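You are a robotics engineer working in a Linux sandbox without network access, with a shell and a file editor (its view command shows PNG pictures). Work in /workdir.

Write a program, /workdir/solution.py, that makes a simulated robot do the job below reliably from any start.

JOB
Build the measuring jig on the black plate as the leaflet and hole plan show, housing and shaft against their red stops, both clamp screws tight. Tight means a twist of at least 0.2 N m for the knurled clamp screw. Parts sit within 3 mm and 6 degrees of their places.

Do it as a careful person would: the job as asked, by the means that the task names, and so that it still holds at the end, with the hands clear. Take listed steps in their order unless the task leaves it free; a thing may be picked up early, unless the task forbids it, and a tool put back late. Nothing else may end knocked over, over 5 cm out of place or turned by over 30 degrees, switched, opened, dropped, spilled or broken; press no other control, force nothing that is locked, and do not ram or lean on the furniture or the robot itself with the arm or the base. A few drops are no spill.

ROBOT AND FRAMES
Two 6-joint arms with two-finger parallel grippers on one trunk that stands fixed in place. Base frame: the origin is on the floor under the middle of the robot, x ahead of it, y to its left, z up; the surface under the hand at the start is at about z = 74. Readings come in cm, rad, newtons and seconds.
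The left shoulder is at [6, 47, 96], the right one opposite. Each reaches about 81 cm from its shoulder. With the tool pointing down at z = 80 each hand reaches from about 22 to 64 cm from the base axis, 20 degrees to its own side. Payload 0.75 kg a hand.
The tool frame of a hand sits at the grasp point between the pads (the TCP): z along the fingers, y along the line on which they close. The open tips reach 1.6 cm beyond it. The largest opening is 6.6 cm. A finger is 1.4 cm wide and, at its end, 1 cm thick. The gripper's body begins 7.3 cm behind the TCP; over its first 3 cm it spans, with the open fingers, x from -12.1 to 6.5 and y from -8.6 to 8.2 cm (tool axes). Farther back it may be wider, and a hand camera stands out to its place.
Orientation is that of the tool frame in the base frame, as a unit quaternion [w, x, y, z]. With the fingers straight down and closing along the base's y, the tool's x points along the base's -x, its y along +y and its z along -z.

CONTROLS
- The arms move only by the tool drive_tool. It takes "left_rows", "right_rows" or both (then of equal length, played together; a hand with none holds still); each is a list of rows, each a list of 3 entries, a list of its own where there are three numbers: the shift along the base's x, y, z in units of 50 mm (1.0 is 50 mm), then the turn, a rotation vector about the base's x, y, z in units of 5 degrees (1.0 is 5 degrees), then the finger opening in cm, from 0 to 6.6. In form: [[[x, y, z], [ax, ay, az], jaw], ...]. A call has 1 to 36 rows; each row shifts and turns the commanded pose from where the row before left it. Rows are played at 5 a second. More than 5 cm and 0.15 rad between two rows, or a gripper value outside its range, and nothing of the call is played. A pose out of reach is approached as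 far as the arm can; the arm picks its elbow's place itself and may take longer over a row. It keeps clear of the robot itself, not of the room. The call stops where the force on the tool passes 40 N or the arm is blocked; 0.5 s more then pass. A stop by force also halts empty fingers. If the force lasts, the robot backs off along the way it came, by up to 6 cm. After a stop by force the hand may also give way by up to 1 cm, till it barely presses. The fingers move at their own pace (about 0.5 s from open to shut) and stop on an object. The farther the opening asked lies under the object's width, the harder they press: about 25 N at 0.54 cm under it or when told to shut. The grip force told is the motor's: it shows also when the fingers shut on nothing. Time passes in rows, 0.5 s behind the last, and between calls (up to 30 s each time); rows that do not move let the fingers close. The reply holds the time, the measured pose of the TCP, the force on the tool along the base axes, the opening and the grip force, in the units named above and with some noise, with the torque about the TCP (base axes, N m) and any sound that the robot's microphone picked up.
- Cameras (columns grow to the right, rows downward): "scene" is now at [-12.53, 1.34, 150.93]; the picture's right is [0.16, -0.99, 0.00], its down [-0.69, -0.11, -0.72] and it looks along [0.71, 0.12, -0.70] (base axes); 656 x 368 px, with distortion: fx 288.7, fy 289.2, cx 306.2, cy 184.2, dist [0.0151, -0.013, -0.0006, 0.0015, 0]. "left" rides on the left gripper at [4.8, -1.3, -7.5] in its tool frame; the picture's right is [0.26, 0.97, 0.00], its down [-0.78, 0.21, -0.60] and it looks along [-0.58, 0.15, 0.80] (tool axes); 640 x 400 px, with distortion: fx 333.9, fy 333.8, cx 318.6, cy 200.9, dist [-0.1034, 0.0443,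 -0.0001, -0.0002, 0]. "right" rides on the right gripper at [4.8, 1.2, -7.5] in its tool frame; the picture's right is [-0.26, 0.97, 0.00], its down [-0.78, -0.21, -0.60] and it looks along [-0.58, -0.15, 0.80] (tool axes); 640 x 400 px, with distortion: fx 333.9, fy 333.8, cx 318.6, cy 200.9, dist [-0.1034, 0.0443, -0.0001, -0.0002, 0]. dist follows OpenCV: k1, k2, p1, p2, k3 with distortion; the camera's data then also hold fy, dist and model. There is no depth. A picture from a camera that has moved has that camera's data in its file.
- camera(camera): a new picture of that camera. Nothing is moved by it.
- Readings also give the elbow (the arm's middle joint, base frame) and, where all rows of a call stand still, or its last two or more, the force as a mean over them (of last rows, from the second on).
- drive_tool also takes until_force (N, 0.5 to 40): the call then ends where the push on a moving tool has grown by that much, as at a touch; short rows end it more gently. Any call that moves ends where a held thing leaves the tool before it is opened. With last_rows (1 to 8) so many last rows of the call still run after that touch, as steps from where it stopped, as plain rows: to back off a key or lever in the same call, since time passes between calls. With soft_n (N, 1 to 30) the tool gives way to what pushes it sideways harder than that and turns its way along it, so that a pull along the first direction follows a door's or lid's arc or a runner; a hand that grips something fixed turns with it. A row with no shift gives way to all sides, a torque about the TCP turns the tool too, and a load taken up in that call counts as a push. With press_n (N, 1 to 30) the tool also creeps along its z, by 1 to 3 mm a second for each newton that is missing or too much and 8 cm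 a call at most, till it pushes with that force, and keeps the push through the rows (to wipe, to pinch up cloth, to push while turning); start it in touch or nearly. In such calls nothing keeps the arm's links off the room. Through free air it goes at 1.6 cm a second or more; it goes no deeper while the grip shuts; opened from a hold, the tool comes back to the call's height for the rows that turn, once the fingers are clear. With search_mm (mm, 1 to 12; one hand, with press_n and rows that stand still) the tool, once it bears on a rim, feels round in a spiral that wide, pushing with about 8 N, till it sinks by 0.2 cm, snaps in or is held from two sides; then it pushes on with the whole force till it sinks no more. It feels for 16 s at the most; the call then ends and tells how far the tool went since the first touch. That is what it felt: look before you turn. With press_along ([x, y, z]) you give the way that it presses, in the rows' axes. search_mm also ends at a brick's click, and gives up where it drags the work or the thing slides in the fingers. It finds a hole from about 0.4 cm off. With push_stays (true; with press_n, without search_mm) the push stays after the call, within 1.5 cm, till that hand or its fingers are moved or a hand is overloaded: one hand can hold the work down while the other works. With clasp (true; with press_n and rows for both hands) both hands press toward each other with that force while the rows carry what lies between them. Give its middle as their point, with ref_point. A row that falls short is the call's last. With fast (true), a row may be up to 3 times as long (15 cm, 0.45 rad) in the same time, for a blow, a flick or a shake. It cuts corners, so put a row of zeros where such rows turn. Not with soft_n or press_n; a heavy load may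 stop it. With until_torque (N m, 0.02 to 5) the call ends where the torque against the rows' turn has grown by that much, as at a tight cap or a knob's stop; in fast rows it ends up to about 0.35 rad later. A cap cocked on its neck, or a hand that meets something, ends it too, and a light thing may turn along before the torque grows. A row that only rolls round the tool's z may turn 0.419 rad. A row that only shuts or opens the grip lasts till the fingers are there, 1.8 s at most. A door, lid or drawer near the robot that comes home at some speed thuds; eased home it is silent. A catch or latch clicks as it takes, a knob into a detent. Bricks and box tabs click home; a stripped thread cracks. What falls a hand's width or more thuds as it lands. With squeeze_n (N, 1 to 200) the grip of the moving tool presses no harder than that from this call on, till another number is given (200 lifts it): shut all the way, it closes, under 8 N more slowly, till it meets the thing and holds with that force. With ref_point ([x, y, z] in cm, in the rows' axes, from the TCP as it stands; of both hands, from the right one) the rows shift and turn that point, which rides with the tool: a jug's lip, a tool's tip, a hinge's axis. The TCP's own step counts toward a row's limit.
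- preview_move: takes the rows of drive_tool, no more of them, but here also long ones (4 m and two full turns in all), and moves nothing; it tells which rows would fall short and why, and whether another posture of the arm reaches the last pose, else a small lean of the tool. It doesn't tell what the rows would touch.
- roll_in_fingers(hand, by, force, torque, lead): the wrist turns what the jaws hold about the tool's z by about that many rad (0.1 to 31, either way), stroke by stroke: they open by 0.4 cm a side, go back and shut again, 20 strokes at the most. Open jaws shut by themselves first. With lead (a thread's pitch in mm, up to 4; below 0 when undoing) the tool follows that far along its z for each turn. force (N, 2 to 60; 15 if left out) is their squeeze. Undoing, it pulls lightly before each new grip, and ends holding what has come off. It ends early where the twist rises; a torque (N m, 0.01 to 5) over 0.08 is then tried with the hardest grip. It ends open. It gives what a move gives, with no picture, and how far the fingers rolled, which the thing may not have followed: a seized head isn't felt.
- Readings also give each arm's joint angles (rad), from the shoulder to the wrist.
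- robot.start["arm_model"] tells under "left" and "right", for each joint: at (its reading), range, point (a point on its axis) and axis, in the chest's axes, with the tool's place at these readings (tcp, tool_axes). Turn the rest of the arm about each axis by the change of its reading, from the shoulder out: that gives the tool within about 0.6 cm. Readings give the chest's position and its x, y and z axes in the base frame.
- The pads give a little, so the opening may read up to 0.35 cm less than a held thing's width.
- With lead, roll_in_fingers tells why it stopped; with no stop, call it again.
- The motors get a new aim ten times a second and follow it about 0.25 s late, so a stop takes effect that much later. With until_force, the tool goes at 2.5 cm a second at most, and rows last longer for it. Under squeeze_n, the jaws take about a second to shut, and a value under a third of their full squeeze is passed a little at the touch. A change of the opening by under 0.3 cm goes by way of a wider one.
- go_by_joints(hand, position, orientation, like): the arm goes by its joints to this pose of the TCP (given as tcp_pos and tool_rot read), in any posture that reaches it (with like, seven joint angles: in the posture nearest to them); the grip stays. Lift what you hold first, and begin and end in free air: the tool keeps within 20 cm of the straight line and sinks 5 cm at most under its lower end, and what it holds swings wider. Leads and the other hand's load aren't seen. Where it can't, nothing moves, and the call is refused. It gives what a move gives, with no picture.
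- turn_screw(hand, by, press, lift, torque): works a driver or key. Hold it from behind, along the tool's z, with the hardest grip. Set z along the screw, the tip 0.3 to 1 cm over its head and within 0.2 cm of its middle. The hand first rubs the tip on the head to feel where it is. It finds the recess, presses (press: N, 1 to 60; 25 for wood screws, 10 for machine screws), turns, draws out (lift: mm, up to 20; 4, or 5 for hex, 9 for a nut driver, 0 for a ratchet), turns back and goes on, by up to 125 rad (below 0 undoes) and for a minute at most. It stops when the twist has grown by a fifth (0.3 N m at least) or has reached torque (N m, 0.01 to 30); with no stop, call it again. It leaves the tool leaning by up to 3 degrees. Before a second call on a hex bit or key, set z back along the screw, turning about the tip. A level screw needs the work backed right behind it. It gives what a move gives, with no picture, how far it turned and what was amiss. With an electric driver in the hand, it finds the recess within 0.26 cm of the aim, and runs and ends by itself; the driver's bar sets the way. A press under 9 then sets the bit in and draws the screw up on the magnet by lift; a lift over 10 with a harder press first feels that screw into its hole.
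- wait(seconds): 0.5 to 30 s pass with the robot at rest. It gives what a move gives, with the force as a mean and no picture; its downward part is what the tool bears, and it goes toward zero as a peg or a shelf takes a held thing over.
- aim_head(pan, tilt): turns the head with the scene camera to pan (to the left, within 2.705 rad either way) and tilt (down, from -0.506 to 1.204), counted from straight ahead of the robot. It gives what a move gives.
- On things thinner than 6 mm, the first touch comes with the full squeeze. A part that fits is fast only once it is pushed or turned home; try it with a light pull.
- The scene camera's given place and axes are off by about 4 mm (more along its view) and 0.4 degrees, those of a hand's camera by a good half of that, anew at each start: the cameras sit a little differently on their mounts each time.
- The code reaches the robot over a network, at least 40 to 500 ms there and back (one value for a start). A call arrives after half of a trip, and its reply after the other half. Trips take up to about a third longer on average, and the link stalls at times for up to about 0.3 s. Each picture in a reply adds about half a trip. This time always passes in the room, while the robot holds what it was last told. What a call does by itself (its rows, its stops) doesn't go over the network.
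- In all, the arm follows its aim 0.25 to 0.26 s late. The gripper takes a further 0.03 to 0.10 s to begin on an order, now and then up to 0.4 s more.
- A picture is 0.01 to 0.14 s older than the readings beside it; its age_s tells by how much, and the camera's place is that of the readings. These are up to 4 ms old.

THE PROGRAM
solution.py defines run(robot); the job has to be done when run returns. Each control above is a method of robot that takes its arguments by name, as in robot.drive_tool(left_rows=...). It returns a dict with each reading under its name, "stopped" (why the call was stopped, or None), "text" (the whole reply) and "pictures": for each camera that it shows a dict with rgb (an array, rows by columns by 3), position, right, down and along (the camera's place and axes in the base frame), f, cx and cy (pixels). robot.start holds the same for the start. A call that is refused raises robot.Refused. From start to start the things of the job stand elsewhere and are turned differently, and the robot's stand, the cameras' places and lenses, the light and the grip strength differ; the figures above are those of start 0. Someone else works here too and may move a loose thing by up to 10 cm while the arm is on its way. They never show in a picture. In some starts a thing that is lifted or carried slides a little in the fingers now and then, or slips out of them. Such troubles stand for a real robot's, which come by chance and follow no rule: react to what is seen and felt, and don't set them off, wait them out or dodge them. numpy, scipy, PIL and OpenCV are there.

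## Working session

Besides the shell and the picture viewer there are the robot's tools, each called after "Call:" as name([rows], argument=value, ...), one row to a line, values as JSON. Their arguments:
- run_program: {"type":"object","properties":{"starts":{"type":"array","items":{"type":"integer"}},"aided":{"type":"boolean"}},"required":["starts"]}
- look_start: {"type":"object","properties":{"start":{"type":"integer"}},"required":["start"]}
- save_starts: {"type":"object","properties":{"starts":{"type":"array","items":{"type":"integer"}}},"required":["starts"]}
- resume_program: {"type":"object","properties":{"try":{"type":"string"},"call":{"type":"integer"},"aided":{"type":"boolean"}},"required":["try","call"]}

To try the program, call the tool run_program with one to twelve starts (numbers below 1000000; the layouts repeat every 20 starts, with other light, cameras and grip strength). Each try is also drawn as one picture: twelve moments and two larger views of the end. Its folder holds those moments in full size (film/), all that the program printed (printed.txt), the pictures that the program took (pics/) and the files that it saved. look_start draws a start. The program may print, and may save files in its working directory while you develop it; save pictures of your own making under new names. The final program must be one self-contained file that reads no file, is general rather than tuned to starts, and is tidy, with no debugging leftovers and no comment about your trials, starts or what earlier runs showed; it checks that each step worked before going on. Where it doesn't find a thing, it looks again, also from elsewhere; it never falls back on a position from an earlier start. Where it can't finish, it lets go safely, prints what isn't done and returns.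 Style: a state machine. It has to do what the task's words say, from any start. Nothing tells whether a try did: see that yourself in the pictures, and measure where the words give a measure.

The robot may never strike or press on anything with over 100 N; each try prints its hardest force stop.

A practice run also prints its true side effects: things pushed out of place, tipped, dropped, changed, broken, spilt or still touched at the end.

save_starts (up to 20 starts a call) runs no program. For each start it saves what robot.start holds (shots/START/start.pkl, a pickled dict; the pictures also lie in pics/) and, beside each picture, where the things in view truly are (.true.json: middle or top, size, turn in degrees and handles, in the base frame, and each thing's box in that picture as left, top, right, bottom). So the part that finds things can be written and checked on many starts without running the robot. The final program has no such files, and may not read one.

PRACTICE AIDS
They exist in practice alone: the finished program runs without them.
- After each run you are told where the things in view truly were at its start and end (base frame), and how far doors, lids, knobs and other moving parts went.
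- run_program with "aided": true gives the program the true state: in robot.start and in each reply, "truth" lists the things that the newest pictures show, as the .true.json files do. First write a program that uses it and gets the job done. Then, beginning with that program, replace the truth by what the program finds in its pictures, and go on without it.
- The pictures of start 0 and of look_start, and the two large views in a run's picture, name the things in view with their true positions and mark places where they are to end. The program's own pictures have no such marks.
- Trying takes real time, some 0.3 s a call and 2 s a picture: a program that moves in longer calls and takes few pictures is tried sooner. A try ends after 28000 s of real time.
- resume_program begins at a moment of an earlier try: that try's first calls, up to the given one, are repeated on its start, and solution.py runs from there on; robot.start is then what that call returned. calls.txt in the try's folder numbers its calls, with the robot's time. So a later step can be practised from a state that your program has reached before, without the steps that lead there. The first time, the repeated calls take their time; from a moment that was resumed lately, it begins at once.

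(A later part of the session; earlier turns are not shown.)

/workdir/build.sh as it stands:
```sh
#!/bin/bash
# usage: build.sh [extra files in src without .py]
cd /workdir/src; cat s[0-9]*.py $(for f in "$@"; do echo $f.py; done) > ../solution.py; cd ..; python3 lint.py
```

```bash
cd /workdir; cat src/s55_plan.py
```

```text
# ---------------------------------------------------------------------------------------------
# Planning: which arm takes a thing how, and where it is set down on the way if need be
# ---------------------------------------------------------------------------------------------

STEEPEST_LEAN, STEEPEST_JAWS = 62 * DEG, 35 * DEG
STOPOVER_COST, UNCHECKED_COST, HIDDEN_TIP_COST = 5.0, 1.0, 10.0
ARC_STEP = 7.5 * DEG
JOINT_ROOM = np.array([0.07, 0.015, 0.07, 0.07, 0.07, 0.07])

Move = collections.namedtuple('Move', 'cost thing arm tool hold width seat stance')
Sweep = collections.namedtuple('Sweep', 'cost thing arm start end')


def backed_off(tools, distance):
    """Poses on the way in and out: midway between straight up and back along the fingers."""
    return moved(tools, distance * unit(UP - tools[..., :3, Z]))


def wrists(arm, tools):
    """Where the wrist is for these poses, counted from the shoulder."""
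    return place(tools) - HAND * tools[:, :3, Z] - place(arm.foot(arm.base, arm.errors))


def strain(arm, tools):
    """How awkward these poses are for the arm; infinite where it cannot take them and rise from them."""
    costs, wrist = np.full(len(tools), np.inf), wrists(arm, tools)
    index = np.nonzero((length(wrist) < 59.5) & (length(wrist + 9.5 * UP) < 59.9) & (length(wrist[:, :2]) > 14)
                       & (-tools[:, Z, Z] > np.cos(STEEPEST_LEAN)) & (np.abs(tools[:, Z, Y]) < np.sin(STEEPEST_JAWS)))[0]
    joints = arm.joints_for(tools[index])
    _, _, bend, roll, pitch, spin = joints.T
    costs[index] = np.where(within_limits(joints, JOINT_ROOM), 0, np.inf) + (
        (np.arccos(np.clip(-tools[index, Z, Z], -1, 1)) / 0.7) ** 2 + 8 * tools[index, Z, Y] ** 2 + 0.3 * roll ** 2
        + 1.5 * ramp(-bend, -0.85, -0.4) + ramp(-pitch, -0.65, -0.3) + ramp(pitch, 1.85, 2.05) + ramp(np.abs(spin), 2.6, 2.9))
    return costs


def bodies_of(things):
    return [(PLATE, UPRIGHT)] + [(thing.shape, thing.pose) for thing in things]


def distance_to(bodies, points):
    return np.min([shape.distance(apply(inverse(pose), points)) for shape, pose in bodies] + [np.full(len(points), np.inf)], 0)


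class Planner:
    """Plans for one thing among the others, which are those of the cell unless they are given."""

    def __init__(self, cell, thing, others=None):
        self.cell, self.thing, self.kind = cell, thing, thing.kind
        self.others = [other for other in (cell.things if others is None else others) if other is not thing]
        self.obstacles = bodies_of(self.others) + cell.walls(None)[:-2]
        self.open_holes = PLAIN_HOLES[heights(bodies_of(self.others), PLAIN_HOLES[:, :2]) < 0.1]

    def crowding(self, pose, tools, openings):
        """How tight it is for the hand at these poses, and on its ways in and out, with the thing in that pose."""
        around = [body for body in self.obstacles if distance_to([body], place(pose)[None])[0] < 28]
        room = np.full(len(tools), 0.4)
        for opening in np.unique(openings):
            points, needs = hand_points(opening)
            for way, itself in [(tools, 0), (backed_off(tools, 1.5), 1), (backed_off(tools, 3.2), 1),
                                (backed_off(tools, 5), 1), (moved(tools, 2 * UP), 0), (moved(tools, 4.5 * UP), 0)]:
                index = np.nonzero((openings == opening) & (room > 0))[0]
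                if len(index):
                    room[index] = np.minimum(room[index], clearance(
                        way[index], points, needs, around + [(self.kind.shape, pose)] * itself, enough=0.4))
        return np.where(room > 0, 1.5 * (1 - room / 0.4) ** 2, np.inf)

    def blindness(self, arm, pose, tools):
        """A cost for seeing few of the plate's rings from just above these poses."""
        if not len(tools) or length(PLAIN_HOLES[:, :2] - place(pose)[:2]).min() > 3:
            return 0.0
        return 1.2 * np.exp(-self.cell.sights(arm, moved(tools, 3 * UP), self.open_holes, 2.0)[0].sum(1) / 4)

    def tools(self, pose, holds):
        """The tool's poses for each hold and each of the thing's stances in this pose."""
        return self.kind.levelled(pose) @ self.kind.stances @ holds[:, None]

    def costs(self, pose, exact=True, holds=None, widths=None):
        """For each arm and hold: the least cost of having the thing in this pose, and the tool's pose then."""
        holds, widths = (self.kind.holds, self.kind.widths) if holds is None else (holds, widths)
        tools = self.tools(pose, holds)
        flat = tools.reshape(-1, 4, 4)
        costs = np.array([strain(arm, flat) for arm in self.cell.arms])
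        if exact:
            index = np.nonzero(np.isfinite(costs).any(0))[0]
            costs[:, index] += self.crowding(pose, flat[index], np.repeat(widths + JAW_ROOM, tools.shape[1])[index])
            for arm, own in zip(self.cell.arms, costs):
                own[np.isfinite(own)] += self.blindness(arm, pose, flat[np.isfinite(own)])
        else:
            costs += UNCHECKED_COST
        costs = costs.reshape((-1,) + tools.shape[:2]) + self.kind.stance_costs
        return costs.min(2), tools[np.arange(len(holds)), costs.argmin(2)]

    def stance(self, arm, hold, width, seat):
        """The pose in which this arm can best put the thing into the seat with this hold, or None."""
        costs, tools = (values[self.cell.arms.index(arm), 0] for values in self.costs(seat.pose, True, hold[None], np.array([width])))
        return tools @ inverse(hold) if np.isfinite(costs) else None

    def grasp_cost(self, pose):
        """About the least cost of taking the thing from this pose."""
        kind = self.kind
        for some in np.split(np.argsort((self.costs(pose, False)[0] + kind.hold_costs).min(0)), [6, 30]):
            cost = (self.costs(pose, True, kind.holds[some], kind.widths[some])[0] + kind.hold_costs[some]).min(initial=np.inf)
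            if np.isfinite(cost):
                break
        return cost

    def seat_costs(self, seat, exact):
        loose = [(other.shape, other.pose) for other in self.others if other.seat is None and other.kind.loose]
        blocked = exact and distance_to(loose, apply(seat.pose, self.kind.shape.skin)).min() < 0.5
        costs = self.costs(seat.pose, exact)[0] + (np.inf if blocked else 0.0)
        if self.kind is SCREWS and seat.depth:
            eyes = place(self.kind.holds @ self.cell.arms[0].lens()) - place(seat.tip)
            costs += HIDDEN_TIP_COST * (length(eyes[:, :2]) < 0.28 * eyes[:, Z])
        return costs

    def buried(self):
        """Whether another thing lies on this one."""
        return any(distance_to([(self.kind.shape, self.thing.pose)], apply(shift(z=-0.4) @ other.pose, other.shape.skin)).min() < -0.15
                   for other in self.others if other.seat is None and other.kind.loose and other.middle()[Z] > self.thing.middle()[Z] + 0.2)

    def free_spots(self, count):
        """Places on the mat with room for the thing: some between the arms, some near it."""
        spots = self.cell.open_mat(1.0)
        spots = spots[within(self.cell.seen_mat, spots, 5.5) & ((spots[:, X] < 0) | (np.abs(spots[:, Y]) > 30))]
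        room = np.minimum(distance_to(self.obstacles, spots), self.kind.shape.radius + 4)
        spots, room = spots[room > 4.5], room[room > 4.5]
        reaches = np.array([length(spots - place(arm.base @ arm.shoulder)) for arm in self.cell.arms])
        prices = np.array([reaches.max(0), length(spots - self.thing.middle()) + 2 * np.abs(reaches.min(0) - 46)]) - 1.5 * room
        chosen = []
        for k in range(min(count, len(spots))):
            chosen.append(spots[prices[k % 2].argmin()])
            prices += 100 * (length(spots - chosen[-1]) < 7)
        return np.reshape(chosen, (-1, 3)) * [1, 1, 0] + TABLE * UP

    def on_mat(self, lies):
        """Seats at free places on the mat, with the thing lying in one of these ways."""
        shape, seats = self.kind.shape, []
        for spot, lie in itertools.product(self.free_spots(6), lies):
            lying = pose_from(lie[:3, :3], np.zeros(3)) @ shift(*-shape.centre)
            for pose in shift(*spot) @ ROUND[::2] @ shift(z=-apply(lying, shape.corners)[:, Z].min()) @ lying:
                skin = apply(pose, shape.skin[::4])
                if distance_to(self.obstacles, skin).min() > 1.2 and within(self.cell.seen_mat, skin, 1.0).all():
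                    seats.append(Seat(self.kind, pose, 'the mat', shape.centre))
        return seats

    def stopovers(self):
        """Seats in which the thing can wait: in spare holes of the plate, or lying on the mat."""
        kind, seats = self.kind, []
        if kind.spigot and kind is not SCREWS:
            taken = bodies_of(self.others)[1:] + [(seat.kind.shape, seat.pose) for seat in FULL_JIG]
            seats += [in_hole(kind, name, yaw) for name, hole in HOLES.items() for yaw in range(0, 1 if kind.round else 180, 30)
                      if distance_to(taken, hole + np.arange(0.5, 5)[:, None] * UP).min() > 1.55]
        seats += self.on_mat([lie for lie in kind.lies if abs(lie[Z, Z]) < 0.5] if kind.spigot else kind.lies[:1])
        return [seat for seat in seats if length(seat.miss(self.thing.pose) * np.repeat([1, 5], 3)) > 1.5]

    def way_out(self, arm, width, seats):
        """For a thing in the hand: the easiest of these seats that it can be put in, and its pose there."""
        hold, own = inverse(arm.grip), self.cell.arms.index(arm)
        costs = [self.costs(seat.pose, False, hold[None], np.array([width]))[0][own, 0] for seat in seats]
        for k in np.argsort(costs)[:np.isfinite(costs).sum()]:
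            stance = self.stance(arm, hold, width, seats[k])
            if stance is not None:
                return seats[k], stance

    def first_move(self, goal, direct=True):
        """The first move on the best route to the goal, or None. Unless the route is to be direct, the
        thing will wait at its first stopover, and it does not matter what is in the way of the goal now."""
        kind = self.kind
        start, tools = self.costs(self.thing.pose)
        start = start + kind.hold_costs
        seats, table, exact = [goal], [self.seat_costs(goal, direct)], {0}
        if not np.isfinite(start).any() or not np.isfinite(table[0]).any() or self.buried():
            return None
        if not direct or (start + table[0]).min() > STOPOVER_COST + 2:
            seats += self.stopovers()
            table += [self.seat_costs(seat, False) for seat in seats[1:]]
        table = np.array(table)
        while len(exact) < 40:
            onward = [np.r_[0, np.full(len(seats) - 1, np.inf)]]
            for _ in range(3):
                carried = (table + onward[-1][:, None, None]).min(0)
                onward.append(np.r_[0, STOPOVER_COST + (table[1:] + kind.hold_costs + carried).min((1, 2), initial=np.inf)])
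            totals = start + table + onward.pop()[:, None, None]
            totals[0] += 0 if direct else np.inf
            first, arm, hold = np.unravel_index(totals.argmin(), totals.shape)
            if not np.isfinite(totals.min()):
                return None
            route = [first]
            while route[-1] != 0:
                route.append((table[route[-1]] + kind.hold_costs + table + onward.pop()[:, None, None]).min((1, 2)).argmin())
            if exact.issuperset(route):
                tool, arm, hold, width = tools[arm, hold], self.cell.arms[arm], kind.holds[hold], kind.widths[hold]
                return Move(totals.min(), self.thing, arm, tool, hold, width, seats[first], self.stance(arm, hold, width, seats[first]))
            for k in set(route) - exact:
                table[k] = self.seat_costs(seats[k], True)
            exact.update(route)

    def arc(self):
        """The arm and the holds, one after the other, for the best clockwise stroke round a standing screw's head."""
        angles, arcs = -np.arange(0, 2 * np.pi - 0.01, ARC_STEP), []
        holds = [hold for hold, _, _ in grips(0, 1.5, 2.6, 0, [0], STEEP, slice(1))]
        pose = shift(*HOLES[self.thing.seat.name]) @ shift(z=SCREW_SEATED)
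        for arm, hold in itertools.product(self.cell.arms, holds):
            tools = pose @ turn(Z, angles) @ hold
            costs = strain(arm, tools)
            good = np.isfinite(costs)
            costs[good] += self.crowding(pose, tools[good], np.full(good.sum(), 2.6 + JAW_ROOM))
            joints = arm.joints_for(tools)
            for first, count in itertools.product(range(len(angles)), range(4, 22)):
                index = (first + np.arange(count)) % len(angles)
                if np.abs(np.diff(joints[index], axis=0)).max() < 0.3:
                    arcs.append((costs[index].mean() + 70 / count, arm, turn(Z, angles[index]) @ hold))
        cost, *arc = min(arcs, key=lambda arc: arc[0], default=[np.inf])
        if not np.isfinite(cost):
            raise Setback('no hand can turn the screw at ' + self.thing.seat.name)
        return arc

    def outcomes(self):
        """Ways to push the lying thing by one of its ends: where, which way, how far, and its pose then."""
        pose, middle = self.thing.pose, self.thing.middle()
        spread = (apply(pose, self.kind.shape.skin) - middle) * [1, 1, 0]
        axis = np.linalg.svd(spread - spread.mean(0), full_matrices=False)[2][0]
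        half = np.abs(spread @ axis).max()
        for end, angle, share in itertools.product((-half, half), (60, 90, 120, -60, -90, -120), (0.6, 1.0, 1.4)):
            way, distance = turn(Z, angle * DEG)[:3, :3] @ axis, share * max(half, 3)
            spot, pivot = middle + 0.65 * end * axis, middle - 0.5 * end * axis
            before, after = spot - pivot, spot + distance * way - pivot
            yield spot, way, distance, (shift(*(spot + distance * way)) @ turn(Z, np.arctan2(np.cross(before, after)[Z], before @ after))
                                        @ shift(*-spot) @ pose)

    def stroke(self, arm, spot, way, distance):
        """The easiest (cost, start, end) of the shut fingers for such a push."""
        points, needs = hand_points(0.0)
        away = spot - place(arm.base @ arm.shoulder)
        angles = grid([-25, 0, 25], np.arange(0, 52, 7), [0, 45, -45, 90, -90, 160, -160]) * DEG
        tools = (turn(Z, np.arctan2(away[Y], away[X]) + angles[:, 0]) @ turn(Y, -angles[:, 1]) @ FINGERS_DOWN
                 @ turn(Z, angles[:, 2]) @ shift(*-PAD) @ shift(z=-0.8))
        floor = max(apply(self.thing.pose, self.kind.shape.corners)[:, Z].min(), TABLE)
        starts = moved(tools, spot * [1, 1, 0] + (floor + 0.25 - apply(tools, FINGER_POINTS)[..., Z].min(1))[:, None] * UP)
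        for _ in range(16):
            touching = clearance(starts, points[::2], 0.4, [(self.kind.shape, self.thing.pose)], 2 * TABLE) < 0
            starts[touching] = moved(starts[touching], -0.35 * way)
        ends = moved(starts, (distance + 0.5) * way)
        costs = strain(arm, starts) + strain(arm, ends)
        for tools in (starts, moved(starts, distance / 2 * way), ends, moved(starts, 3 * UP), moved(ends, 3 * UP)):
            index = np.nonzero(np.isfinite(costs))[0]
            costs[index] += np.where(clearance(tools[index], points, needs, self.obstacles) > 0, 0, np.inf)
        return costs.min(), starts[costs.argmin()], ends[costs.argmin()]

    def sweep(self):
        """A push with the fingertips that brings a thing that cannot be taken nearer to that, or None."""
        def stretch(pose):
            tools = self.tools(pose, self.kind.holds).reshape(-1, 4, 4)
            tools = tools[(tools[:, Z, Z] < -0.75) & (np.abs(tools[:, Z, Y]) < 0.3)]
            return min(length(wrists(arm, tools)).min(initial=99) for arm in self.cell.arms)

        raised = shift(z=0.4)
        outcomes = [outcome for outcome in self.outcomes()
                    if distance_to(self.obstacles, apply(raised @ outcome[3], self.kind.shape.skin)).min() > 0.3]
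        sweeps = []
        for spot, way, distance, after in sorted(outcomes, key=lambda outcome: stretch(outcome[3])):
            for arm in self.cell.arms:
                cost, start, end = self.stroke(arm, spot, way, distance)
                if np.isfinite(cost):
                    cost = 0.3 * cost + min(self.grasp_cost(after), 10) + 0.5 * stretch(after) + RANDOM.uniform(0, self.thing.mishaps)
                    sweeps.append(Sweep(cost, self.thing, arm, start, end))
            if len(sweeps) >= 6:
                break
        return min(sweeps, key=lambda sweep: sweep.cost, default=None)
```

```bash
cd /workdir; cat src/s60_work.py
```

```text
# ---------------------------------------------------------------------------------------------
# Hand work, with a look before and after each step
# ---------------------------------------------------------------------------------------------

SURE = 0.6
WIDE_REACHES = (0.6, 0.45, 0.3, 0.2, 0.12, 0.07, 0.05)
TIGHT = 0.2


def squared(shape, pose):
    """The pose leaned about the shape's middle till its most upright axis is plumb."""
    axis = pose[:3, np.abs(pose[Z, :3]).argmax()]
    return nudged(pose @ shift(*shape.centre), np.r_[0, 0, 0, np.cross(axis * np.sign(axis[Z]), UP)]) @ shift(*-shape.centre)


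class Worker:
    """Carries out moves. `width` is how wide the thing in the hand is between the fingers."""

    def __init__(self, cell):
        self.cell, self.width = cell, 0.0

    def approach(self, arm, tool, opening):
        """Bring the hand down to this pose from the free air above it."""
        arm.trim = np.zeros(6)
        lowest = apply(tool, self.cell.outline(arm)[0])[:, Z].min()
        self.cell.travel(arm, arm.joints_for(moved(tool, max(SKY - 0.5 - lowest, 0) * UP)))
        if opening != arm.jaw:
            arm.set_jaw(opening)
        arm.slide(tool, 1.5)

    def trimmed(self, view):
        """The view; where it shows the plate's rings, they set it and its arm right."""
        arm = view.arm
        if arm.held:
            arm.held.pose = view.tool @ arm.grip
        holes = PLAIN_HOLES[~hidden(self.cell.bodies(), place(view.pose), PLAIN_HOLES)]
        found = pose_from_rings(view, view.pose, holes, (0.12, 0.003), 2)
        if found is not None:
            foot = inverse(arm.foot(arm.base, arm.errors))
            LOG('   trim', found[2], gap(view.pose, found[0]) * [10, 10, 10, 57, 57, 57])
            arm.trim = arm.trim + backward(foot @ found[0] @ inverse(arm.lens())) - backward(foot @ view.tool)
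            view.update()
        else:
            LOG('   no rings', len(holes))
        return view

    def locate(self, thing, views, reaches=WIDE_REACHES):
        """Set the thing's pose to what the views show, plumb unless it clearly leans. A thing that is
        not there is forgotten."""
        kind, shape, pose, bodies = thing.kind, thing.shape, thing.pose, self.cell.bodies(thing)

        def attempt(start, lean):
            found, support, extent = fit(shape, start, views, (0.5, 0.5, 0.12, lean, lean, 0.15), bodies, reaches)
            return support * extent / (extent + 0.7) + 0.04 * (lean < 0.01), kind.levelled(found)

        starts = [kind.levelled(pose)]
        if len(views) == 2 and (abs(pose[Z, Z]) < 0.5 or kind is STRAPS):
            starts.append(shift(*thing.middle()) @ turn(Z, np.pi) @ shift(*-thing.middle()) @ starts[0])
        for jumps in (np.zeros((1, 3)), 0.8 * grid([-1, 1], [-1, 1], [0])):
            fits = [attempt(moved(start, jump), 0.05) for start in starts for jump in jumps]
            fits += [attempt(squared(shape, start), 0.003) for start in (starts[0], max(fits, key=first)[1])
                     if np.abs(start[Z, :3]).max() > np.cos(0.1)]
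            merit, found = max(fits, key=first)
            LOG('   locate', ['%.2f' % one[0] for one in fits], gap(pose, kind.nearest_twin(found, pose)) * [10, 10, 10, 57, 57, 57], place(found))
            if merit > SURE:
                thing.pose = kind.nearest_twin(found, pose)
                return
        self.cell.forget(thing)
        raise Setback('the %s is not where it was' % kind.name)

    def take(self, move):
        """Close in on the thing, looking at it on the way, and grip it."""
        thing, arm, self.width = move.thing, move.arm, move.width
        planned = thing.kind.nearest_twin(thing.pose, move.tool @ inverse(move.hold))
        thing.pose, hold, views = planned, inverse(planned) @ move.tool, []
        self.approach(arm, backed_off(move.tool, 5), min(move.width + JAW_ROOM, FULL_OPENING))
        for distance in (2.2, 0.35):
            views.append(HandView(arm))
            self.locate(thing, views)
            if (np.abs(gap(move.tool, thing.pose @ hold)) > np.repeat([0.7, 0.14], 3)).any():
                raise Setback('the %s has shifted' % thing.kind.name)
            arm.slide(backed_off(thing.pose @ hold, distance), 0.8)
        arm.settle(shift(*PAD), thing.pose @ hold @ shift(*PAD), across=0.1)
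        self.locate(thing, views + [HandView(arm)], WIDE_REACHES[3:])
        pad = move.hold @ shift(*PAD)
        off = gap(shift(*PAD), inverse(arm.tool()) @ thing.pose @ pad) * [1, 0, 1, 0, 1, 0]
        arm.set_jaw(0.0, 5)
        LOG('   grip', off * [10, 10, 10, 57, 57, 57], arm.opening, move.width)
        arm.held, arm.grip = thing, nudged(shift(*PAD), off) @ inverse(pad)
        self.feel(arm)

    def lift(self, arm):
        """Draw what the hand has gripped out of any hole that it stands in."""
        arm.load, start = arm.held.kind.mass, arm.tool() @ arm.grip
        arm.hoist(arm.grip, moved(start, (arm.held.kind.spigot + 0.6) * UP))
        self.feel(arm)

    def holds(self, arm):
        """Whether the fingers have a proper hold. A thing that has slipped out of them, or that they
        have gripped badly and not lifted, is given up and forgotten."""
        if -0.5 < arm.opening - self.width < 0.35:
            return True
        if arm.opening < self.width or not arm.load:
            arm.held.pose = arm.tool() @ arm.grip
            self.cell.forget(arm.held)
            self.open(arm)
        return False

    def feel(self, arm):
        name = arm.held.kind.name
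        if not self.holds(arm):
            raise Setback('the fingers have no proper hold of the %s' % name)

    def open(self, arm):
        arm.held, arm.load = None, 0.0
        arm.set_jaw(min(self.width + JAW_ROOM, FULL_OPENING), 4)

    def check_grip(self, arm, spread=1.0):
        """See how the hand lies to the plate, and how the thing lies in the hand."""
        self.feel(arm)
        shape, view = arm.held.shape, self.trimmed(HandView(arm))
        own = [View(view.picture, arm.lens(), finger_bodies(np.eye(4), arm.opening), 0.003)]
        pivot, down = apply(inverse(arm.grip), PAD[None])[0], -view.tool[Z, :3] * [1, 0, 1]
        best = fit(shape, arm.grip, own, spread * np.array([0.07, 0.12, 0.07, 0.015, 0.025, 0.015]), pivot=pivot)
        initial = best
        if best[1] < 0.75:
            starts = [shift(*PAD + slid * down) @ turn(Y, angle) @ shift(*-PAD) @ arm.grip
                      for slid in (0, 0.35, 0.7) for angle in (0, -0.15, 0.15, -0.35, 0.35)]
            other = max((fit(shape, start, own, (0.25, 0.08, 0.25, 0.015, 0.12, 0.015), pivot=pivot) for start in starts),
                        key=lambda one: one[1] * one[2] / (one[2] + 0.5))
            best = other if other[1] > best[1] + 0.1 else best
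        LOG('   in hand %.2f %.2f %.1f' % (initial[1], best[1], best[2]), gap(arm.grip @ shift(*pivot), best[0] @ shift(*pivot)) * [10, 10, 10, 57, 57, 57], arm.opening)
        if best[1] > 0.45:
            arm.grip = best[0]
        arm.held.pose = view.tool @ arm.grip
        return view

    def strap_offset(self, seat, view):
        """For a screw's seat: how far the hole in its strap lies from the thread."""
        strap = next(thing for thing in self.cell.things if thing.kind is STRAPS and thing.seat and thing.seat.name == seat.name)
        pose, support, extent = self.in_seat(strap, strap.seat, [view])
        LOG('   strap %.2f %.1f' % (support, extent), strap.seat.miss(pose) * [10, 10, 10, 57, 57, 57])
        if extent > 4:
            if support < 0.45 or length(strap.seat.miss(pose)[:3]) > 0.4:
                raise Setback('the strap at %s has shifted' % seat.name)
            strap.pose = pose
        return strap.seat.miss(strap.pose)[:3] * [1, 1, 0]

    def insert(self, arm, seat, stance, view):
        """Feel the thing's tip into its hole, or its hole on to the pin. A screw is left just above its thread."""
        target, screw = stance @ seat.tip, seat.kind is SCREWS
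        for short in (0.12, 0.22, 0.12, 0.3, 0.05, 0.22):
            point = arm.grip @ seat.tip
            mouth = moved(target, seat.depth * UP + (self.strap_offset(seat, view) if screw else 0))
            if arm.seek(point, mouth, short):
                height = arm.press(point, target, WAG / 2, 0.4 if screw else -0.6)
                LOG('   pressed %.2f' % height, gap(target, arm.tool() @ point) * [10, 10, 10, 57, 57, 57])
                if height < 0.4:
                    return arm.settle(point, moved(target, 0.15 * UP), 0.07, 0.15, 5) if screw else arm.relax()
            else:
                LOG('   missed')
            arm.hoist(point, moved(mouth, 0.4 * UP))
            view = self.check_grip(arm, 0.6)
        raise Setback('the %s does not go in at %s' % (seat.kind.name, seat.name))

    def lay(self, arm, seat, stance):
        """Set the thing down, a little short of its stops if it has any."""
        if seat.push.any():
            arm.slide(moved(stance, 0.7 * UP - 0.45 * seat.push) @ inverse(arm.grip))
            self.check_grip(arm, 0.5)
        height = arm.press(arm.grip @ seat.tip, moved(stance @ seat.tip, -0.2 * seat.push))
        LOG('   laid %.2f' % height, gap(stance, arm.tool() @ arm.grip) * [10, 10, 10, 57, 57, 57])
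        arm.relax()

    def push_home(self, arm, seat):
        """Slide the gripped thing against the stops of its seat."""
        point, lead = arm.grip @ seat.tip, np.zeros(3)
        target = moved(seat.kind.nearest_twin(seat.pose, arm.tool() @ arm.grip) @ seat.tip, STOP_LEAN * seat.push)
        target[Z, 3] = (arm.tool() @ point)[Z, 3]
        for _ in range(10):
            if (np.abs(seat.gaps(arm.tool() @ arm.grip) + STOP_LEAN) < 0.05).all():
                break
            arm.edge(point, moved(target, lead), False, False)
            lead = np.clip(0.5 * lead + 0.5 * gap(arm.tool() @ point, target)[:3] * seat.push, -0.15, 0.15)
        if len(seat.stops): LOG('   pushed', seat.gaps(arm.tool() @ arm.grip) * 10)

    def put(self, arm, seat, stance):
        thing, planned = arm.held, arm.grip
        above = moved(stance, (seat.depth + seat.hover) * UP - 0.45 * seat.push)
        self.approach(arm, above @ inverse(arm.grip), 0.0)
        view = self.check_grip(arm)
        if (np.abs(gap(planned, arm.grip)) > np.repeat([0.5, 0.12], 3)).any():
            stance = Planner(self.cell, thing).stance(arm, inverse(arm.grip), self.width, seat)
            if stance is None:
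                raise Setback('the %s has slid too far in the fingers' % thing.kind.name)
            return self.put(arm, seat, stance)
        if seat.depth:
            self.insert(arm, seat, stance, view)
        else:
            self.lay(arm, seat, stance)
            self.push_home(arm, seat)
        self.release(arm, seat)

    def shove(self, move):
        """Bring a thing that lies nearly right against its stops, without lifting it."""
        self.take(move)
        self.check_grip(move.arm, 0.5)
        self.push_home(move.arm, move.seat)
        self.release(move.arm, move.seat)

    def release(self, arm, seat):
        """Let go, and note where the thing has come to be and whether that is its place in the jig."""
        thing = arm.held
        thing.pose = arm.tool() @ arm.grip
        self.open(arm)
        arm.slide(backed_off(arm.tool(), 4.5), 0.8)
        views = [self.trimmed(HandView(arm))]
        if seat in JIG:
            pose, support, extent = self.in_seat(thing, seat, views)
            LOG('   confirm %.2f %.1f' % (support, extent), seat.miss(pose) * [10, 10, 10, 57, 57, 57], seat.gaps(pose) * 10)
            if support > SURE and seat.takes(pose, 0.2 * (thing.kind is SCREWS)):
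                thing.pose, thing.seat, thing.mishaps = pose, seat, 0
                return
        self.locate(thing, views)
        if seat in JIG:
            raise Setback('the %s is not well seated at %s' % (thing.kind.name, seat.name))

    def in_seat(self, thing, seat, views):
        """Fit a thing that should be in this seat, free to move the way that the seat lets it."""
        start = thing.kind.nearest_twin(seat.pose, thing.pose)
        if thing.kind is SCREWS:
            spread = (0.2, 0.2, 0.06, 0.03, 0.03, 0.1)
        elif thing.kind.spigot:
            spread = (0.03, 0.03, 0.3, 0.02, 0.02, 0.1)
        else:
            start, spread = moved(start, gap(start, thing.pose)[:3] * [1, 1, 0]), (0.3, 0.3, 0.03, 0.01, 0.01, 0.1)
        return fit(thing.shape, start, views, spread, self.cell.bodies(thing))

    def inspect(self):
        """Look over the jig from several sides. Returns the things that are out of place, and the views."""
        cell, wrong = self.cell, []
        things = [thing for thing in cell.things if thing.seat and thing.kind is not SCREWS]
        cell.views = []
        plan = cell.plan_views(np.array([thing.middle() for thing in things]), 3, distance=21)
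        views = [self.trimmed(cell.look_from(arm, joints)) for arm, joints in plan]
        for thing in things:
            covered = heights(cell.bodies(thing), place(thing.pose)[None, :2])[0] > thing.middle()[Z]
            pose, support, extent = self.in_seat(thing, thing.seat, views)
            LOG('   inspect', thing.kind.name, thing.seat.name, covered, '%.2f %.1f' % (support, extent), thing.seat.miss(pose) * [10, 10, 10, 57, 57, 57], thing.seat.gaps(pose) * 10)
            if extent > 5 and not (covered and thing.kind.spigot):
                thing.pose = pose if support > 0.45 else thing.pose
                if support < 0.45 or not thing.seat.takes(pose, 0.04):
                    wrong.append(thing)
        return wrong, views

    def let_go(self, arm):
        """Put down what the hand holds, wherever it can."""
        self.cell.rise(arm)
        planner = Planner(self.cell, arm.held)
        found = planner.way_out(arm, self.width, planner.on_mat(arm.held.kind.lies)) or planner.way_out(
            arm, self.width, planner.on_mat([arm.tool() @ arm.grip]))
        if found is None:
            raise Setback('there is no room to put the %s down' % arm.held.kind.name)
        self.put(arm, *found)

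    def sweep(self, move):
        arm, thing = move.arm, move.thing
        self.approach(arm, moved(move.start, 3 * UP), 0.0)
        arm.slide(moved(move.start, 0.4 * UP))
        arm.settle(shift(*PAD), move.start @ shift(*PAD), 0.15)
        thing.pose = moved(thing.pose, (place(move.end) - place(move.start)) / 2)
        self.cell.forget(thing)
        arm.slide(move.end, 0.4, learn=False)
        arm.slide(moved(move.end, 0.5 * unit(place(move.start) - place(move.end)) + 0.5 * UP))

    def drop(self, arm):
        """As a last resort: lower what the hand holds on to whatever is under it, and let go."""
        skin = apply(arm.tool() @ arm.grip, arm.held.shape.skin)
        arm.slide(moved(arm.tool(), -(skin[:, Z] - heights(self.cell.bodies(arm.held), skin[:, :2])).min() * UP), learn=False)
        self.open(arm)

    def sight_screw(self, arm, screw):
        """See how far down the screw has gone."""
        view, start = self.trimmed(HandView(arm)), shift(*HOLES[screw.seat.name]) @ shift(z=screw.pose[Z, 3])
        pose, support, _ = fit(SCREW, start, [view], (0.05, 0.05, 0.15, 0.02, 0.02, 0.01), self.cell.bodies(screw))
        LOG('   screw %.2f' % support, place(pose), 'expected %.2f' % screw.pose[Z, 3], np.arccos(pose[2, 2]) / DEG)
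        if support < 0.45:
            self.cell.forget(screw)
            raise Setback('the screw is no longer in its hole')
        screw.pose = moved(start, gap(start, pose)[Z] * UP)

    def stroke(self, arm, screw, holds):
        """Grip the screw's head, turn it through these holds and go back open. Returns the twist at the end."""
        pad, axis = shift(*PAD), shift(*HOLES[screw.seat.name])
        levels = screw.pose[Z, 3] - THREAD_PITCH * ARC_STEP * np.arange(len(holds)) / (2 * np.pi)
        tools = axis @ shift(z=np.maximum(levels, SCREW_SEATED)) @ holds
        arm.settle(pad, tools[0] @ pad, 0.1, 0.2, 4)
        arm.set_jaw(0.0, 5)
        gripped = arm.opening
        arm.insist(arm.follow(arm.joints_for(moved(tools, -0.1 * UP)), learn=False))
        twist = arm.tool()[:3, Z] @ arm.reply[arm.side + '_moment'] / arm.tool()[Z, Z]
        LOG('   stroke', gripped, arm.opening, 'twist %.2f' % twist, arm.reply[arm.side + '_moment'], arm.reply[arm.side + '_ft_force'], gap(tools[-1] @ pad, arm.tool() @ pad) * [10, 10, 10, 57, 57, 57])
        screw.pose = axis @ shift(z=max(levels[-1], SCREW_SEATED))
        arm.relax()
        arm.set_jaw(self.width + JAW_ROOM, 3)
        arm.insist(arm.follow(arm.joints_for(moved(screw.pose @ holds[::-1], 0.1 * UP))))
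        return twist

    def tighten(self, screw):
        """Turn the screw stroke by stroke till it is down and has twice resisted with enough twist."""
        arm, holds = Planner(self.cell, screw).arc()
        self.width, twists, firm = SCREWS.widths[0], [], 0
        turns = (len(holds) - 1) * ARC_STEP / (2 * np.pi)
        LOG('  arc', arm.side, turns * 360, np.arccos(min(1, -holds[0, 2, 2])) / DEG, holds[0, 2, 0])
        self.approach(arm, backed_off(shift(*place(screw.pose)) @ holds[0], 2), self.width + JAW_ROOM)
        while len(twists) * turns < 9 and firm < 5:
            if len(twists) % 3 == 0 or firm:
                self.sight_screw(arm, screw)
                if firm >= 2 and screw.pose[Z, 3] < SCREW_SEATED + 0.22:
                    screw.tight = True
                    return arm.slide(backed_off(arm.tool(), 4), 0.8)
                if len(twists) * turns > 2.4 and screw.pose[Z, 3] > SCREW_STANDING - 0.12:
                    screw.seat = None
                    raise Setback('the thread does not take the screw')
                arm.slide(screw.pose @ holds[0])
            twists.append(self.stroke(arm, screw, holds))
            firm = firm + 1 if twists[-1] > TIGHT + np.clip(np.median(twists), 0.03, 0.1) else 0
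        raise Setback('the screw does not tighten')
```

```bash
cd /workdir; cat src/s70_job.py src/xh.py src/xs.py tp.py smoke.py lg.sh
```

```text
# ---------------------------------------------------------------------------------------------
# The job
# ---------------------------------------------------------------------------------------------

MOST_STEPS, MOST_SETBACKS = 160, 10


class Foreman:
    """Decides what is to be moved next."""

    def __init__(self, cell):
        self.cell, self.checked = cell, {}

    def loose(self):
        return [thing for thing in self.cell.things if thing.kind.loose and thing.seat is None]

    def open_seats(self):
        return [seat for seat in JIG if all(thing.seat is not seat for thing in self.cell.things)]

    def slack_screws(self):
        return [thing for thing in self.cell.things if thing.kind is SCREWS and thing.seat and not thing.tight]

    def resting_on(self, thing):
        """The thing and all that would have to come off the jig before it."""
        pile = [thing]
        for other in sorted((other for other in self.cell.things if other.seat), key=lambda other: JIG.index(other.seat)):
            if any(one.seat.bears(other.seat) for one in pile):
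                pile.append(other)
        return pile

    def aside(self, thing):
        """A move that takes the thing to where it can wait, or else a sweep that helps toward that."""
        planner = Planner(self.cell, thing)
        seat = next(seat for seat in self.open_seats() + FULL_JIG if seat.kind is thing.kind)
        return planner.first_move(seat, direct=False) or planner.sweep()

    def early_move(self):
        """Bring out a thing that the jig would stand in the way of by the time that it is needed."""
        for thing in self.loose():
            seats = self.open_seats()
            if self.checked.get(thing) is not thing.pose and thing.mishaps < 4 and any(seat.kind is thing.kind for seat in seats):
                before = seats[:max(k for k, seat in enumerate(seats) if seat.kind is thing.kind)]
                gone = {seat.kind for seat in before} - {thing.kind}
                then = [other for other in self.cell.things if other.seat or other.kind not in gone]
                later = Planner(self.cell, thing, then + [Thing(seat.kind, seat.pose) for seat in before]).grasp_cost(thing.pose)
                hindered = later > 5 and later >= Planner(self.cell, thing, then).grasp_cost(thing.pose) + 1
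                move = self.aside(thing) if hindered else None
                if move:
                    return move
                self.checked[thing] = thing.pose

    def next_move(self, seat):
        """A move toward filling the seat: with a thing for it, or with one that is in the way."""
        things = [thing for thing in self.loose() if thing.kind is seat.kind]
        moves = list(filter(None, (Planner(self.cell, thing).first_move(seat) for thing in things)))
        if moves:
            return min(moves, key=lambda move: move.cost + 3 * move.thing.mishaps)
        for thing in things:
            nearness = {other: min(length(other.middle() - at) for at in (thing.middle(), place(seat.pose)))
                        for other in self.loose() if other is not thing}
            near = sorted((other for other in nearness if nearness[other] < 14), key=nearness.get)[:4]
            for count in range(1, len(near) + 1):
                if Planner(self.cell, thing, [other for other in self.cell.things if other not in near[:count]]).first_move(seat):
                    move = self.aside(near[count - 1])
                    if move:
                        return move
        return next(filter(None, (Planner(self.cell, thing).sweep() for thing in things)), None)


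class Job:
    """The state machine. Each state is a method that returns the next one; a setback in any of them
    leads to `recover`. `subject` is the thing being worked on, `flaws` are those that cannot be mended."""

    def __init__(self, robot):
        self.robot, self.cell = robot, Cell(robot)
        self.foreman, self.worker = Foreman(self.cell), Worker(self.cell)
        self.move, self.subject, self.inspection_due, self.flaws = None, None, False, []
        self.steps, self.in_a_row = 0, 0

    def run(self, state=None):
        state = state or self.prepare
        while state is not None:
            MARK(self, state)
            try:
                state = state()
            except (Setback, self.robot.Refused) as trouble:
                print('Setback:', trouble)
                LOG('SETBACK', trouble)
                self.in_a_row += 1
                state = {self.give_up: self.withdraw, self.withdraw: self.report}.get(state, self.recover)

    def prepare(self):
        self.cell.draw_back()
        self.cell.find_work()
        return self.survey

    def survey(self):
        self.cell.search(ALL_KINDS, rounds=3)
        return self.choose

    def search(self):
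        cell, lost = self.cell, self.cell.lost
        cell.views, cell.lost = [], None
        cell.search([lost.kind] if lost else [self.foreman.open_seats()[0].kind], lost and lost.middle())
        if lost:
            [thing for thing in cell.things if thing.kind is lost.kind][-1].mishaps = lost.mishaps
        return self.choose

    def choose(self):
        seats, self.subject, self.steps = self.foreman.open_seats(), None, self.steps + 1
        if self.steps > MOST_STEPS:
            return self.give_up
        if self.cell.lost:
            return self.search
        if self.inspection_due and len(seats) < len(JIG):
            return self.inspect
        for screw in self.foreman.slack_screws():
            if screw.mishaps < 4:
                self.subject = screw
                return self.tighten
        if not seats:
            return self.withdraw
        if not any(thing.kind is seats[0].kind for thing in self.foreman.loose()):
            return self.search
        self.move = self.foreman.early_move() or self.foreman.next_move(seats[0])
        if self.move is None:
            self.cell.forget(next(thing for thing in self.foreman.loose() if thing.kind is seats[0].kind))
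            raise Setback('no way to bring a %s to %s' % (seats[0].kind.name, seats[0].name))
        self.subject = self.move.thing
        if isinstance(self.move, Sweep):
            return self.sweep
        return self.shove if self.move.seat.is_near(self.subject.pose) else self.fetch

    def fetch(self):
        self.worker.take(self.move)
        self.worker.lift(self.move.arm)
        return self.put

    def put(self):
        self.worker.put(self.move.arm, self.move.seat, self.move.stance)
        if self.subject.seat:
            self.in_a_row = 0
            self.inspection_due = self.subject.kind is STRAPS and self.foreman.open_seats()[0].kind is SCREWS
        return self.choose

    def shove(self):
        self.worker.shove(self.move)
        self.in_a_row, self.inspection_due = 0, True
        return self.choose

    def sweep(self):
        self.subject.mishaps += 1
        self.worker.sweep(self.move)
        return self.choose

    def tighten(self):
        self.worker.tighten(self.subject)
        self.in_a_row, self.inspection_due = 0, True
        return self.choose

    def inspect(self):
        self.inspection_due = False
        wrong, views = self.worker.inspect()
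        self.flaws = [thing for thing in wrong if any(other.tight for other in self.foreman.resting_on(thing))]
        mendable = [thing for thing in wrong if thing not in self.flaws]
        for thing in sum(([one] if one.seat.is_near(one.pose) else self.foreman.resting_on(one) for one in mendable), []):
            thing.seat = None
        for thing in mendable:
            print('The %s has to be put right.' % thing.kind.name)
            self.worker.locate(thing, views)
        return self.choose

    def recover(self):
        if self.subject:
            self.subject.mishaps += 1
            self.subject, self.inspection_due = None, True
        if self.in_a_row >= MOST_SETBACKS:
            return self.give_up
        for arm in self.cell.arms:
            if arm.held:
                self.worker.holds(arm)
            if arm.held and not arm.load:
                self.worker.open(arm)
            if arm.held:
                self.worker.let_go(arm)
        return self.choose if self.cell.mat is not None else self.prepare

    def give_up(self):
        for arm in self.cell.arms:
            if arm.held:
                self.worker.drop(arm)
        return self.withdraw

    def withdraw(self):
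        if self.cell.working:
            self.cell.park(self.cell.working)
        return self.report

    def report(self):
        undone = ['%s at %s' % (seat.kind.name, seat.name) for seat in self.foreman.open_seats()]
        undone += ['the screw at %s is not tight' % screw.seat.name for screw in self.foreman.slack_screws()]
        undone += ['the %s at %s is out of place' % (thing.kind.name, thing.seat.name) for thing in self.flaws if thing.seat]
        print('Not done: ' + '; '.join(undone) if undone else 'The jig is built.')


def run(robot):
    Job(robot).run()


# ---- development harness ----
import time,pickle,os,traceback,io
np.set_printoptions(precision=2,suppress=True,linewidth=220)
_LOGF=[None]
def LOG(*a,end='\n'):
    if _LOGF[0] is None: _LOGF[0]=open('log.txt','a',buffering=1)
    print(*a,end=end,file=_LOGF[0])
START=int(os.getcwd().split('start')[-1]) if 'start' in os.getcwd() else -1
CS={2:(56,-5),3:(41,0),4:(41,10),5:(41,10),13:(41,10),17:(41,10),6:(51,0),19:(51,0),10:(56,0),11:(41,20),16:(36,5)}
CENTRE=np.r_[CS.get(START%20,(46,5)),76]
class Wire:
    def __init__(s,robot): s.r=robot; s.start=robot.start; s.Refused=robot.Refused; s.calls=0; s.pics=0; s.clock=0; s.truth=[]
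    def __getattr__(s,name):
        f=getattr(s.r,name)
        def call(**kw):
            s.calls+=1; out=f(**kw); s.clock=out.get('clock',s.clock)
            if name=='camera':
                s.pics+=1; s.truth=out.get('truth',[])
                for p in out['pictures'].values(): p['id']=s.pics
            odd={k:v for k,v in out.items() if k not in s.start and k not in('stopped','text','taken','truth','pictures') and 'joints allow' not in k and 'mean force' not in k and 'stops so far' not in k}
            if odd or out.get('stopped'): LOG('   !!',s.calls,out.get('stopped'),odd)
            return out
        return call
def _names():
    N={id(v):k for k,v in globals().items() if isinstance(v,(Kind,Shape)) or (isinstance(v,type) and k[0].isupper())}
    N.update({id(s):'JIG%d'%k for k,s in enumerate(FULL_JIG)}); N.update({id(v):'FINGERS%d'%k for k,v in FINGERS.items()}); return N
FULL_JIG=list(JIG)
def dumps(obj):
    N=_names(); f=io.BytesIO(); p=pickle.Pickler(f); p.persistent_id=lambda o:'robot' if isinstance(o,Wire) else N.get(id(o)); p.dump(obj); return f.getvalue()
def loads(b,robot=None):
    u=pickle.Unpickler(io.BytesIO(b))
    u.persistent_load=lambda k:robot if k=='robot' else FULL_JIG[int(k[3:])] if k[:3]=='JIG' else FINGERS[int(k[7:])] if k[:7]=='FINGERS' and k[-1]=='1' else globals()[k]
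    return u.load()
_fit=fit; _REC=[False,None]
def fit(shape,pose,views,*a,**kw):
    out=_fit(shape,pose,views,*a,**kw)
    if _REC[0]:
        V=[(v.pid,v.pose,v.fingers,v.slack) for v in views]
        with open('fits.pkl','ab') as f: pickle.dump(dumps((_REC[1].robot.calls,shape,pose,V,a,kw,out)),f)
    return out
_vinit=View.__init__
def _vi(s,picture,*a,**k): _vinit(s,picture,*a,**k); s.pid=picture.get('id',0)
View.__init__=_vi
def TRUE(job,thing):
    T=[t for t in job.robot.truth if thing.kind.name in t['name']]
    if T:
        t=min(T,key=lambda t:length(t['centre']-CENTRE-thing.middle())); return 'truth %s yaw %s tilt %s est-true %s'%((t['centre']-CENTRE),t['yaw'],t['tilt'],(thing.middle()-t['centre']+CENTRE)*10)
    return ''
_T0=time.time(); _LAST=[None]
class Enough(Exception): pass
def MARK(job,state):
    name=state.__name__; m=job.move; w=job.robot; _REC[:]=[name not in('survey','search','prepare'),job]
    if _LAST[0] in('put','fetch','sweep','shove') and m: LOG('   ',TRUE(job,m.thing))
    _LAST[0]=name
    txt=''
    if name in('fetch','shove'): txt='%s %s > %s %s cost %.1f lean %.0f%s w%.1f'%(m.thing.kind.name,m.thing.middle(),m.seat.name,m.arm.side,m.cost,np.arccos(min(1,-m.tool[2,2]))/DEG,'c' if m.tool[2,0]<0 else 'd',m.width)
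    if name=='put': T=m.stance@m.hold; txt='lean %.0f%s'%(np.arccos(min(1,-T[2,2]))/DEG,'c' if T[2,0]<0 else 'd')
    if name=='sweep': txt='%s %s %s'%(m.thing.kind.name,m.thing.middle(),place(m.end)-place(m.start))
    LOG('[%s] call %d pic %d sim %.0f real %.0f cpu %.0f'%(name,w.calls,w.pics,w.clock,time.time()-_T0,time.process_time()),txt)
    if name in('choose',):
        job.cell.views=[]; os.makedirs('st',exist_ok=True); open('st/%d.pkl'%w.calls,'wb').write(dumps((job,name,list(JIG),{k:v for k,v in w.start.items() if k!='truth'} if not os.path.exists('st/start') else None)))
        if not os.path.exists('st/start'): open('st/start','wb').write(pickle.dumps(w.start))
    if name=='choose' and time.time()-_T0>LIMIT: raise Enough()
LIMIT=1e9; SUBSETS={}; RESUME={}
def run(robot):
    w=Wire(robot); state=None
    if START in SUBSETS: JIG[:]=[FULL_JIG[k] for k in SUBSETS[START]]
    if START in RESUME:
        d,n=RESUME[START]; job,name,jig,_=loads(open('/workdir/runs/%s/st/%d.pkl'%(d,n),'rb').read(),w); JIG[:]=jig; w.calls=n
        w.start=pickle.load(open('/workdir/runs/%s/st/start'%d,'rb')); state=getattr(job,name)
    else: job=Job(w)
    try: job.run(state)
    except Enough: print('time limit')
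    except Exception: LOG(traceback.format_exc()); print(traceback.format_exc()[-300:])
    LOG('END',w.calls,w.pics,w.clock,time.time()-_T0,time.process_time())
LIMIT=1500; SUBSETS={0:[0,1,2,7,13,14,16],20:[5,10,11,12,9],17:[0,1,2,8,13,15,17],11:[3,4,6,0,1,2,13],8:[9,5,10,11,12,7,8]}
from fake import *
import dv
def load(k):
    c=thaw(glob.glob('runs/01[23]_start%d/cell.pkl'%k)[0]); c.sheets,T=pickle.load(open('things%d.pkl'%k,'rb')); K={k.name:k for k in ALL_KINDS}
    c.things=[Thing(K[n],p) for n,p in T]; c.seen_mat=mat_outline(bare_mat(c.views),c.seen_mat); return c
tl=lambda T:'%3.0f%s'%(np.arccos(min(1,-T[2,2]))/DEG,'c' if T[2,0]<0 else 'd')
nm=lambda K:K.name.split()[0 if K not in(SCREWS,BALLS) else 1][:5]
if __name__=='__main__':
  for k in map(int,sys.argv[1].split(',')):
    c=load(k); F=Foreman(c); t=time.process_time(); print('==',k,centre(k)[:2]); n=0
    while F.open_seats() and n<40:
        seat=F.open_seats()[0]; m=F.early_move(); n+=1
        if m: print(' early',end='')
        m=m or F.next_move(seat)
        if m is None:
            C=[th for th in F.loose() if th.kind is seat.kind]; print(' NO ROUTE',seat.kind.name,seat.name,[th.middle().round(1) for th in C],end='')
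            th=C[0] if C else Thing(seat.kind,seat.pose); th.pose,th.seat=seat.pose,seat; c.things=list(dict.fromkeys(c.things+[th])); continue
        th=m.thing
        if isinstance(m,Sweep):
            d=place(m.end)-place(m.start); o=min((o for o in Planner(c,th).outcomes() if length(o[1]*(o[2]+.5)-d)<1e-3),key=lambda o:length(o[0]-place(m.start)))
            print(' SWEEP',nm(th.kind),th.middle().round(1),m.arm.side[0],tl(m.start),d.round(1),'%.1f'%Planner(c,th).grasp_cost(o[3]),end=';'); th.pose=o[3]; continue
        T2=Planner(c,th).costs(m.seat.pose,True,m.hold[None],np.array([m.width]))[1][c.arms.index(m.arm),0]
        if m.cost>3.5 or m.seat is not seat: print(' %s>%s %s %.1f%s%s;'%(nm(th.kind),m.seat.name[-4:],m.arm.side[0],m.cost,tl(m.tool),tl(T2)),end='')
        th.pose=m.seat.pose; th.seat=seat if m.seat is seat else None
    print('\n  moves',n,'cpu %.0f'%(time.process_time()-t))
# offline smoke test of the execution with ideal joints and "perfect" perception
import os,sys; os.makedirs('/tmp/sm',exist_ok=True)
from tp import *
import dv
os.chdir('/tmp/sm'); os.system('rm -rf /tmp/sm/*')
G=dv.__dict__; exec(open('/workdir/src/xh.py').read(),G); G['_fit']=lambda shape,pose,views,*a,**k:(pose,.9,10.)
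os.chdir('/workdir'); c=load(int(sys.argv[1])); os.chdir('/tmp/sm')
w=G['Wire'](c.robot); job=Job(w); job.cell=c; c.robot=w; job.foreman.cell=job.worker.cell=c
for a in c.arms: a.robot=w
fk=w.r; dt=fk.drive_tool
def drive(**kw):
    out=dt(**kw)
    for a in c.arms:
        if out[a.side+'_opening']==0: out[a.side+'_opening']=job.worker.width-.14
        out[a.side+'_moment']=[0,0,.5 if any(t.kind is SCREWS and t.seat and not t.tight and t.pose[2,3]<4.3 for t in c.things) else 0]
    return out
fk.drive_tool=drive
pr=Arm.press
Arm.press=lambda s,p,t,w=0,e=0:(s.edge(p,t),0.)[1]
if len(sys.argv)>2: JIG[:]=[JIG[k] for k in eval(sys.argv[2])]
job.run(job.choose); print(fk.calls,fk.rows)
#!/bin/bash
# lg.sh run_start fromcall nlines
awk -v c="call $2 " 'index($0,c){f=1} f' /workdir/runs/$1/log.txt | grep -v 'mean force' | sed -E 's/ +/ /g; s/\[ /[/g; s/ \]/]/g; s/edge want/e/' | head -${3:-60} | cut -c1-${4:-170}
```

```bash
cd /workdir; echo "LIMIT=4800" > src/xs.py; ./build.sh xh xs; export OPENBLAS_NUM_THREADS=1; cat dv.py; timeout 500 python3 -u tp.py 0,16 2>&1 | tail; free -m
```

```text
import pickle,time,sys,glob
for f in sorted(glob.glob('/workdir/src/s[0-9]*.py')): exec(compile(open(f).read(),f,'exec'))
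from show import sheet,plot
FULL_JIG=list(JIG)
np.set_printoptions(precision=2,suppress=True,linewidth=200)
def overlay(v,items,size=170,scale=3,at=None,bodies=()):
    at=apply(items[0][1],items[0][0].centre[None]) if at is None else np.array([at],float); c=np.clip(v.pixels(at)[0],0,v.size).round()
    M=np.array([[scale,0,size*scale/2-c[0]*scale],[0,scale,size*scale/2-c[1]*scale]],float)
    im=cv2.warpAffine(v.rgb,M,(int(size*scale),int(size*scale)),flags=cv2.INTER_CUBIC)
    for shape,pose in items:
        e=Edges(v,shape,pose,bodies)
        for p,o in zip(v.pixels(apply(pose,e.points)),e.outline):
            u=M@np.r_[p,1]; cv2.circle(im,(int(u[0]*16),int(u[1]*16)),14,(255,0,255) if o else (255,255,0),-1,cv2.LINE_AA,4)
    return im[::-1,::-1]
def rect(v,z,xr,yr,ppc=30,step=1):
    xs=np.arange(xr[1],xr[0],-1/ppc); ys=np.arange(yr[1],yr[0],-1/ppc)
    px=v.pixels(grid(xs,ys,[z])).reshape(len(xs),len(ys),2); im=sample(v.rgb,px)*v.inside(px)[...,None]; im=np.ascontiguousarray(im,np.uint8)
    for a in np.arange(np.ceil(xr[0]),xr[1],step):
        for b in np.arange(np.ceil(yr[0]),yr[1],step):
            cv2.drawMarker(im,(int((yr[1]-b)*ppc),int((xr[1]-a)*ppc)),(255,0,0) if a%5==0 and b%5==0 else (255,0,255),cv2.MARKER_CROSS,7 if a%5==0 and b%5==0 else 3)
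    for a in np.arange(np.ceil(xr[0]/5)*5,xr[1],5): cv2.putText(im,'%d'%a,(0,int((xr[1]-a)*ppc)+4),0,.45,(255,255,0))
    for b in np.arange(np.ceil(yr[0]/5)*5,yr[1],5): cv2.putText(im,'%d'%b,(int((yr[1]-b)*ppc)-8,len(xs)-4),0,.45,(255,255,0))
    return im
== 0 [46  5]
 vee>E7 l 6.1 11d 11d; housi>ests r 3.7 40d 39d; strap>B6 r 3.8 24d 23d; strap> mat r 6.9 11c 11c; screw>D4 r 6.8 28c 56d;
  moves 20 cpu 61
== 16 [36  5]
 NO ROUTE reference ball E1 [] strap>D4 r 3.7 22d 23d; screw>B6 r 3.8 41d 40c; screw>D4 l 4.5 25c 56d;
  moves 18 cpu 54
               total        used        free      shared  buff/cache   available
Mem:            3987         347        3470          13         395        3640
Swap:              0           0           0
```

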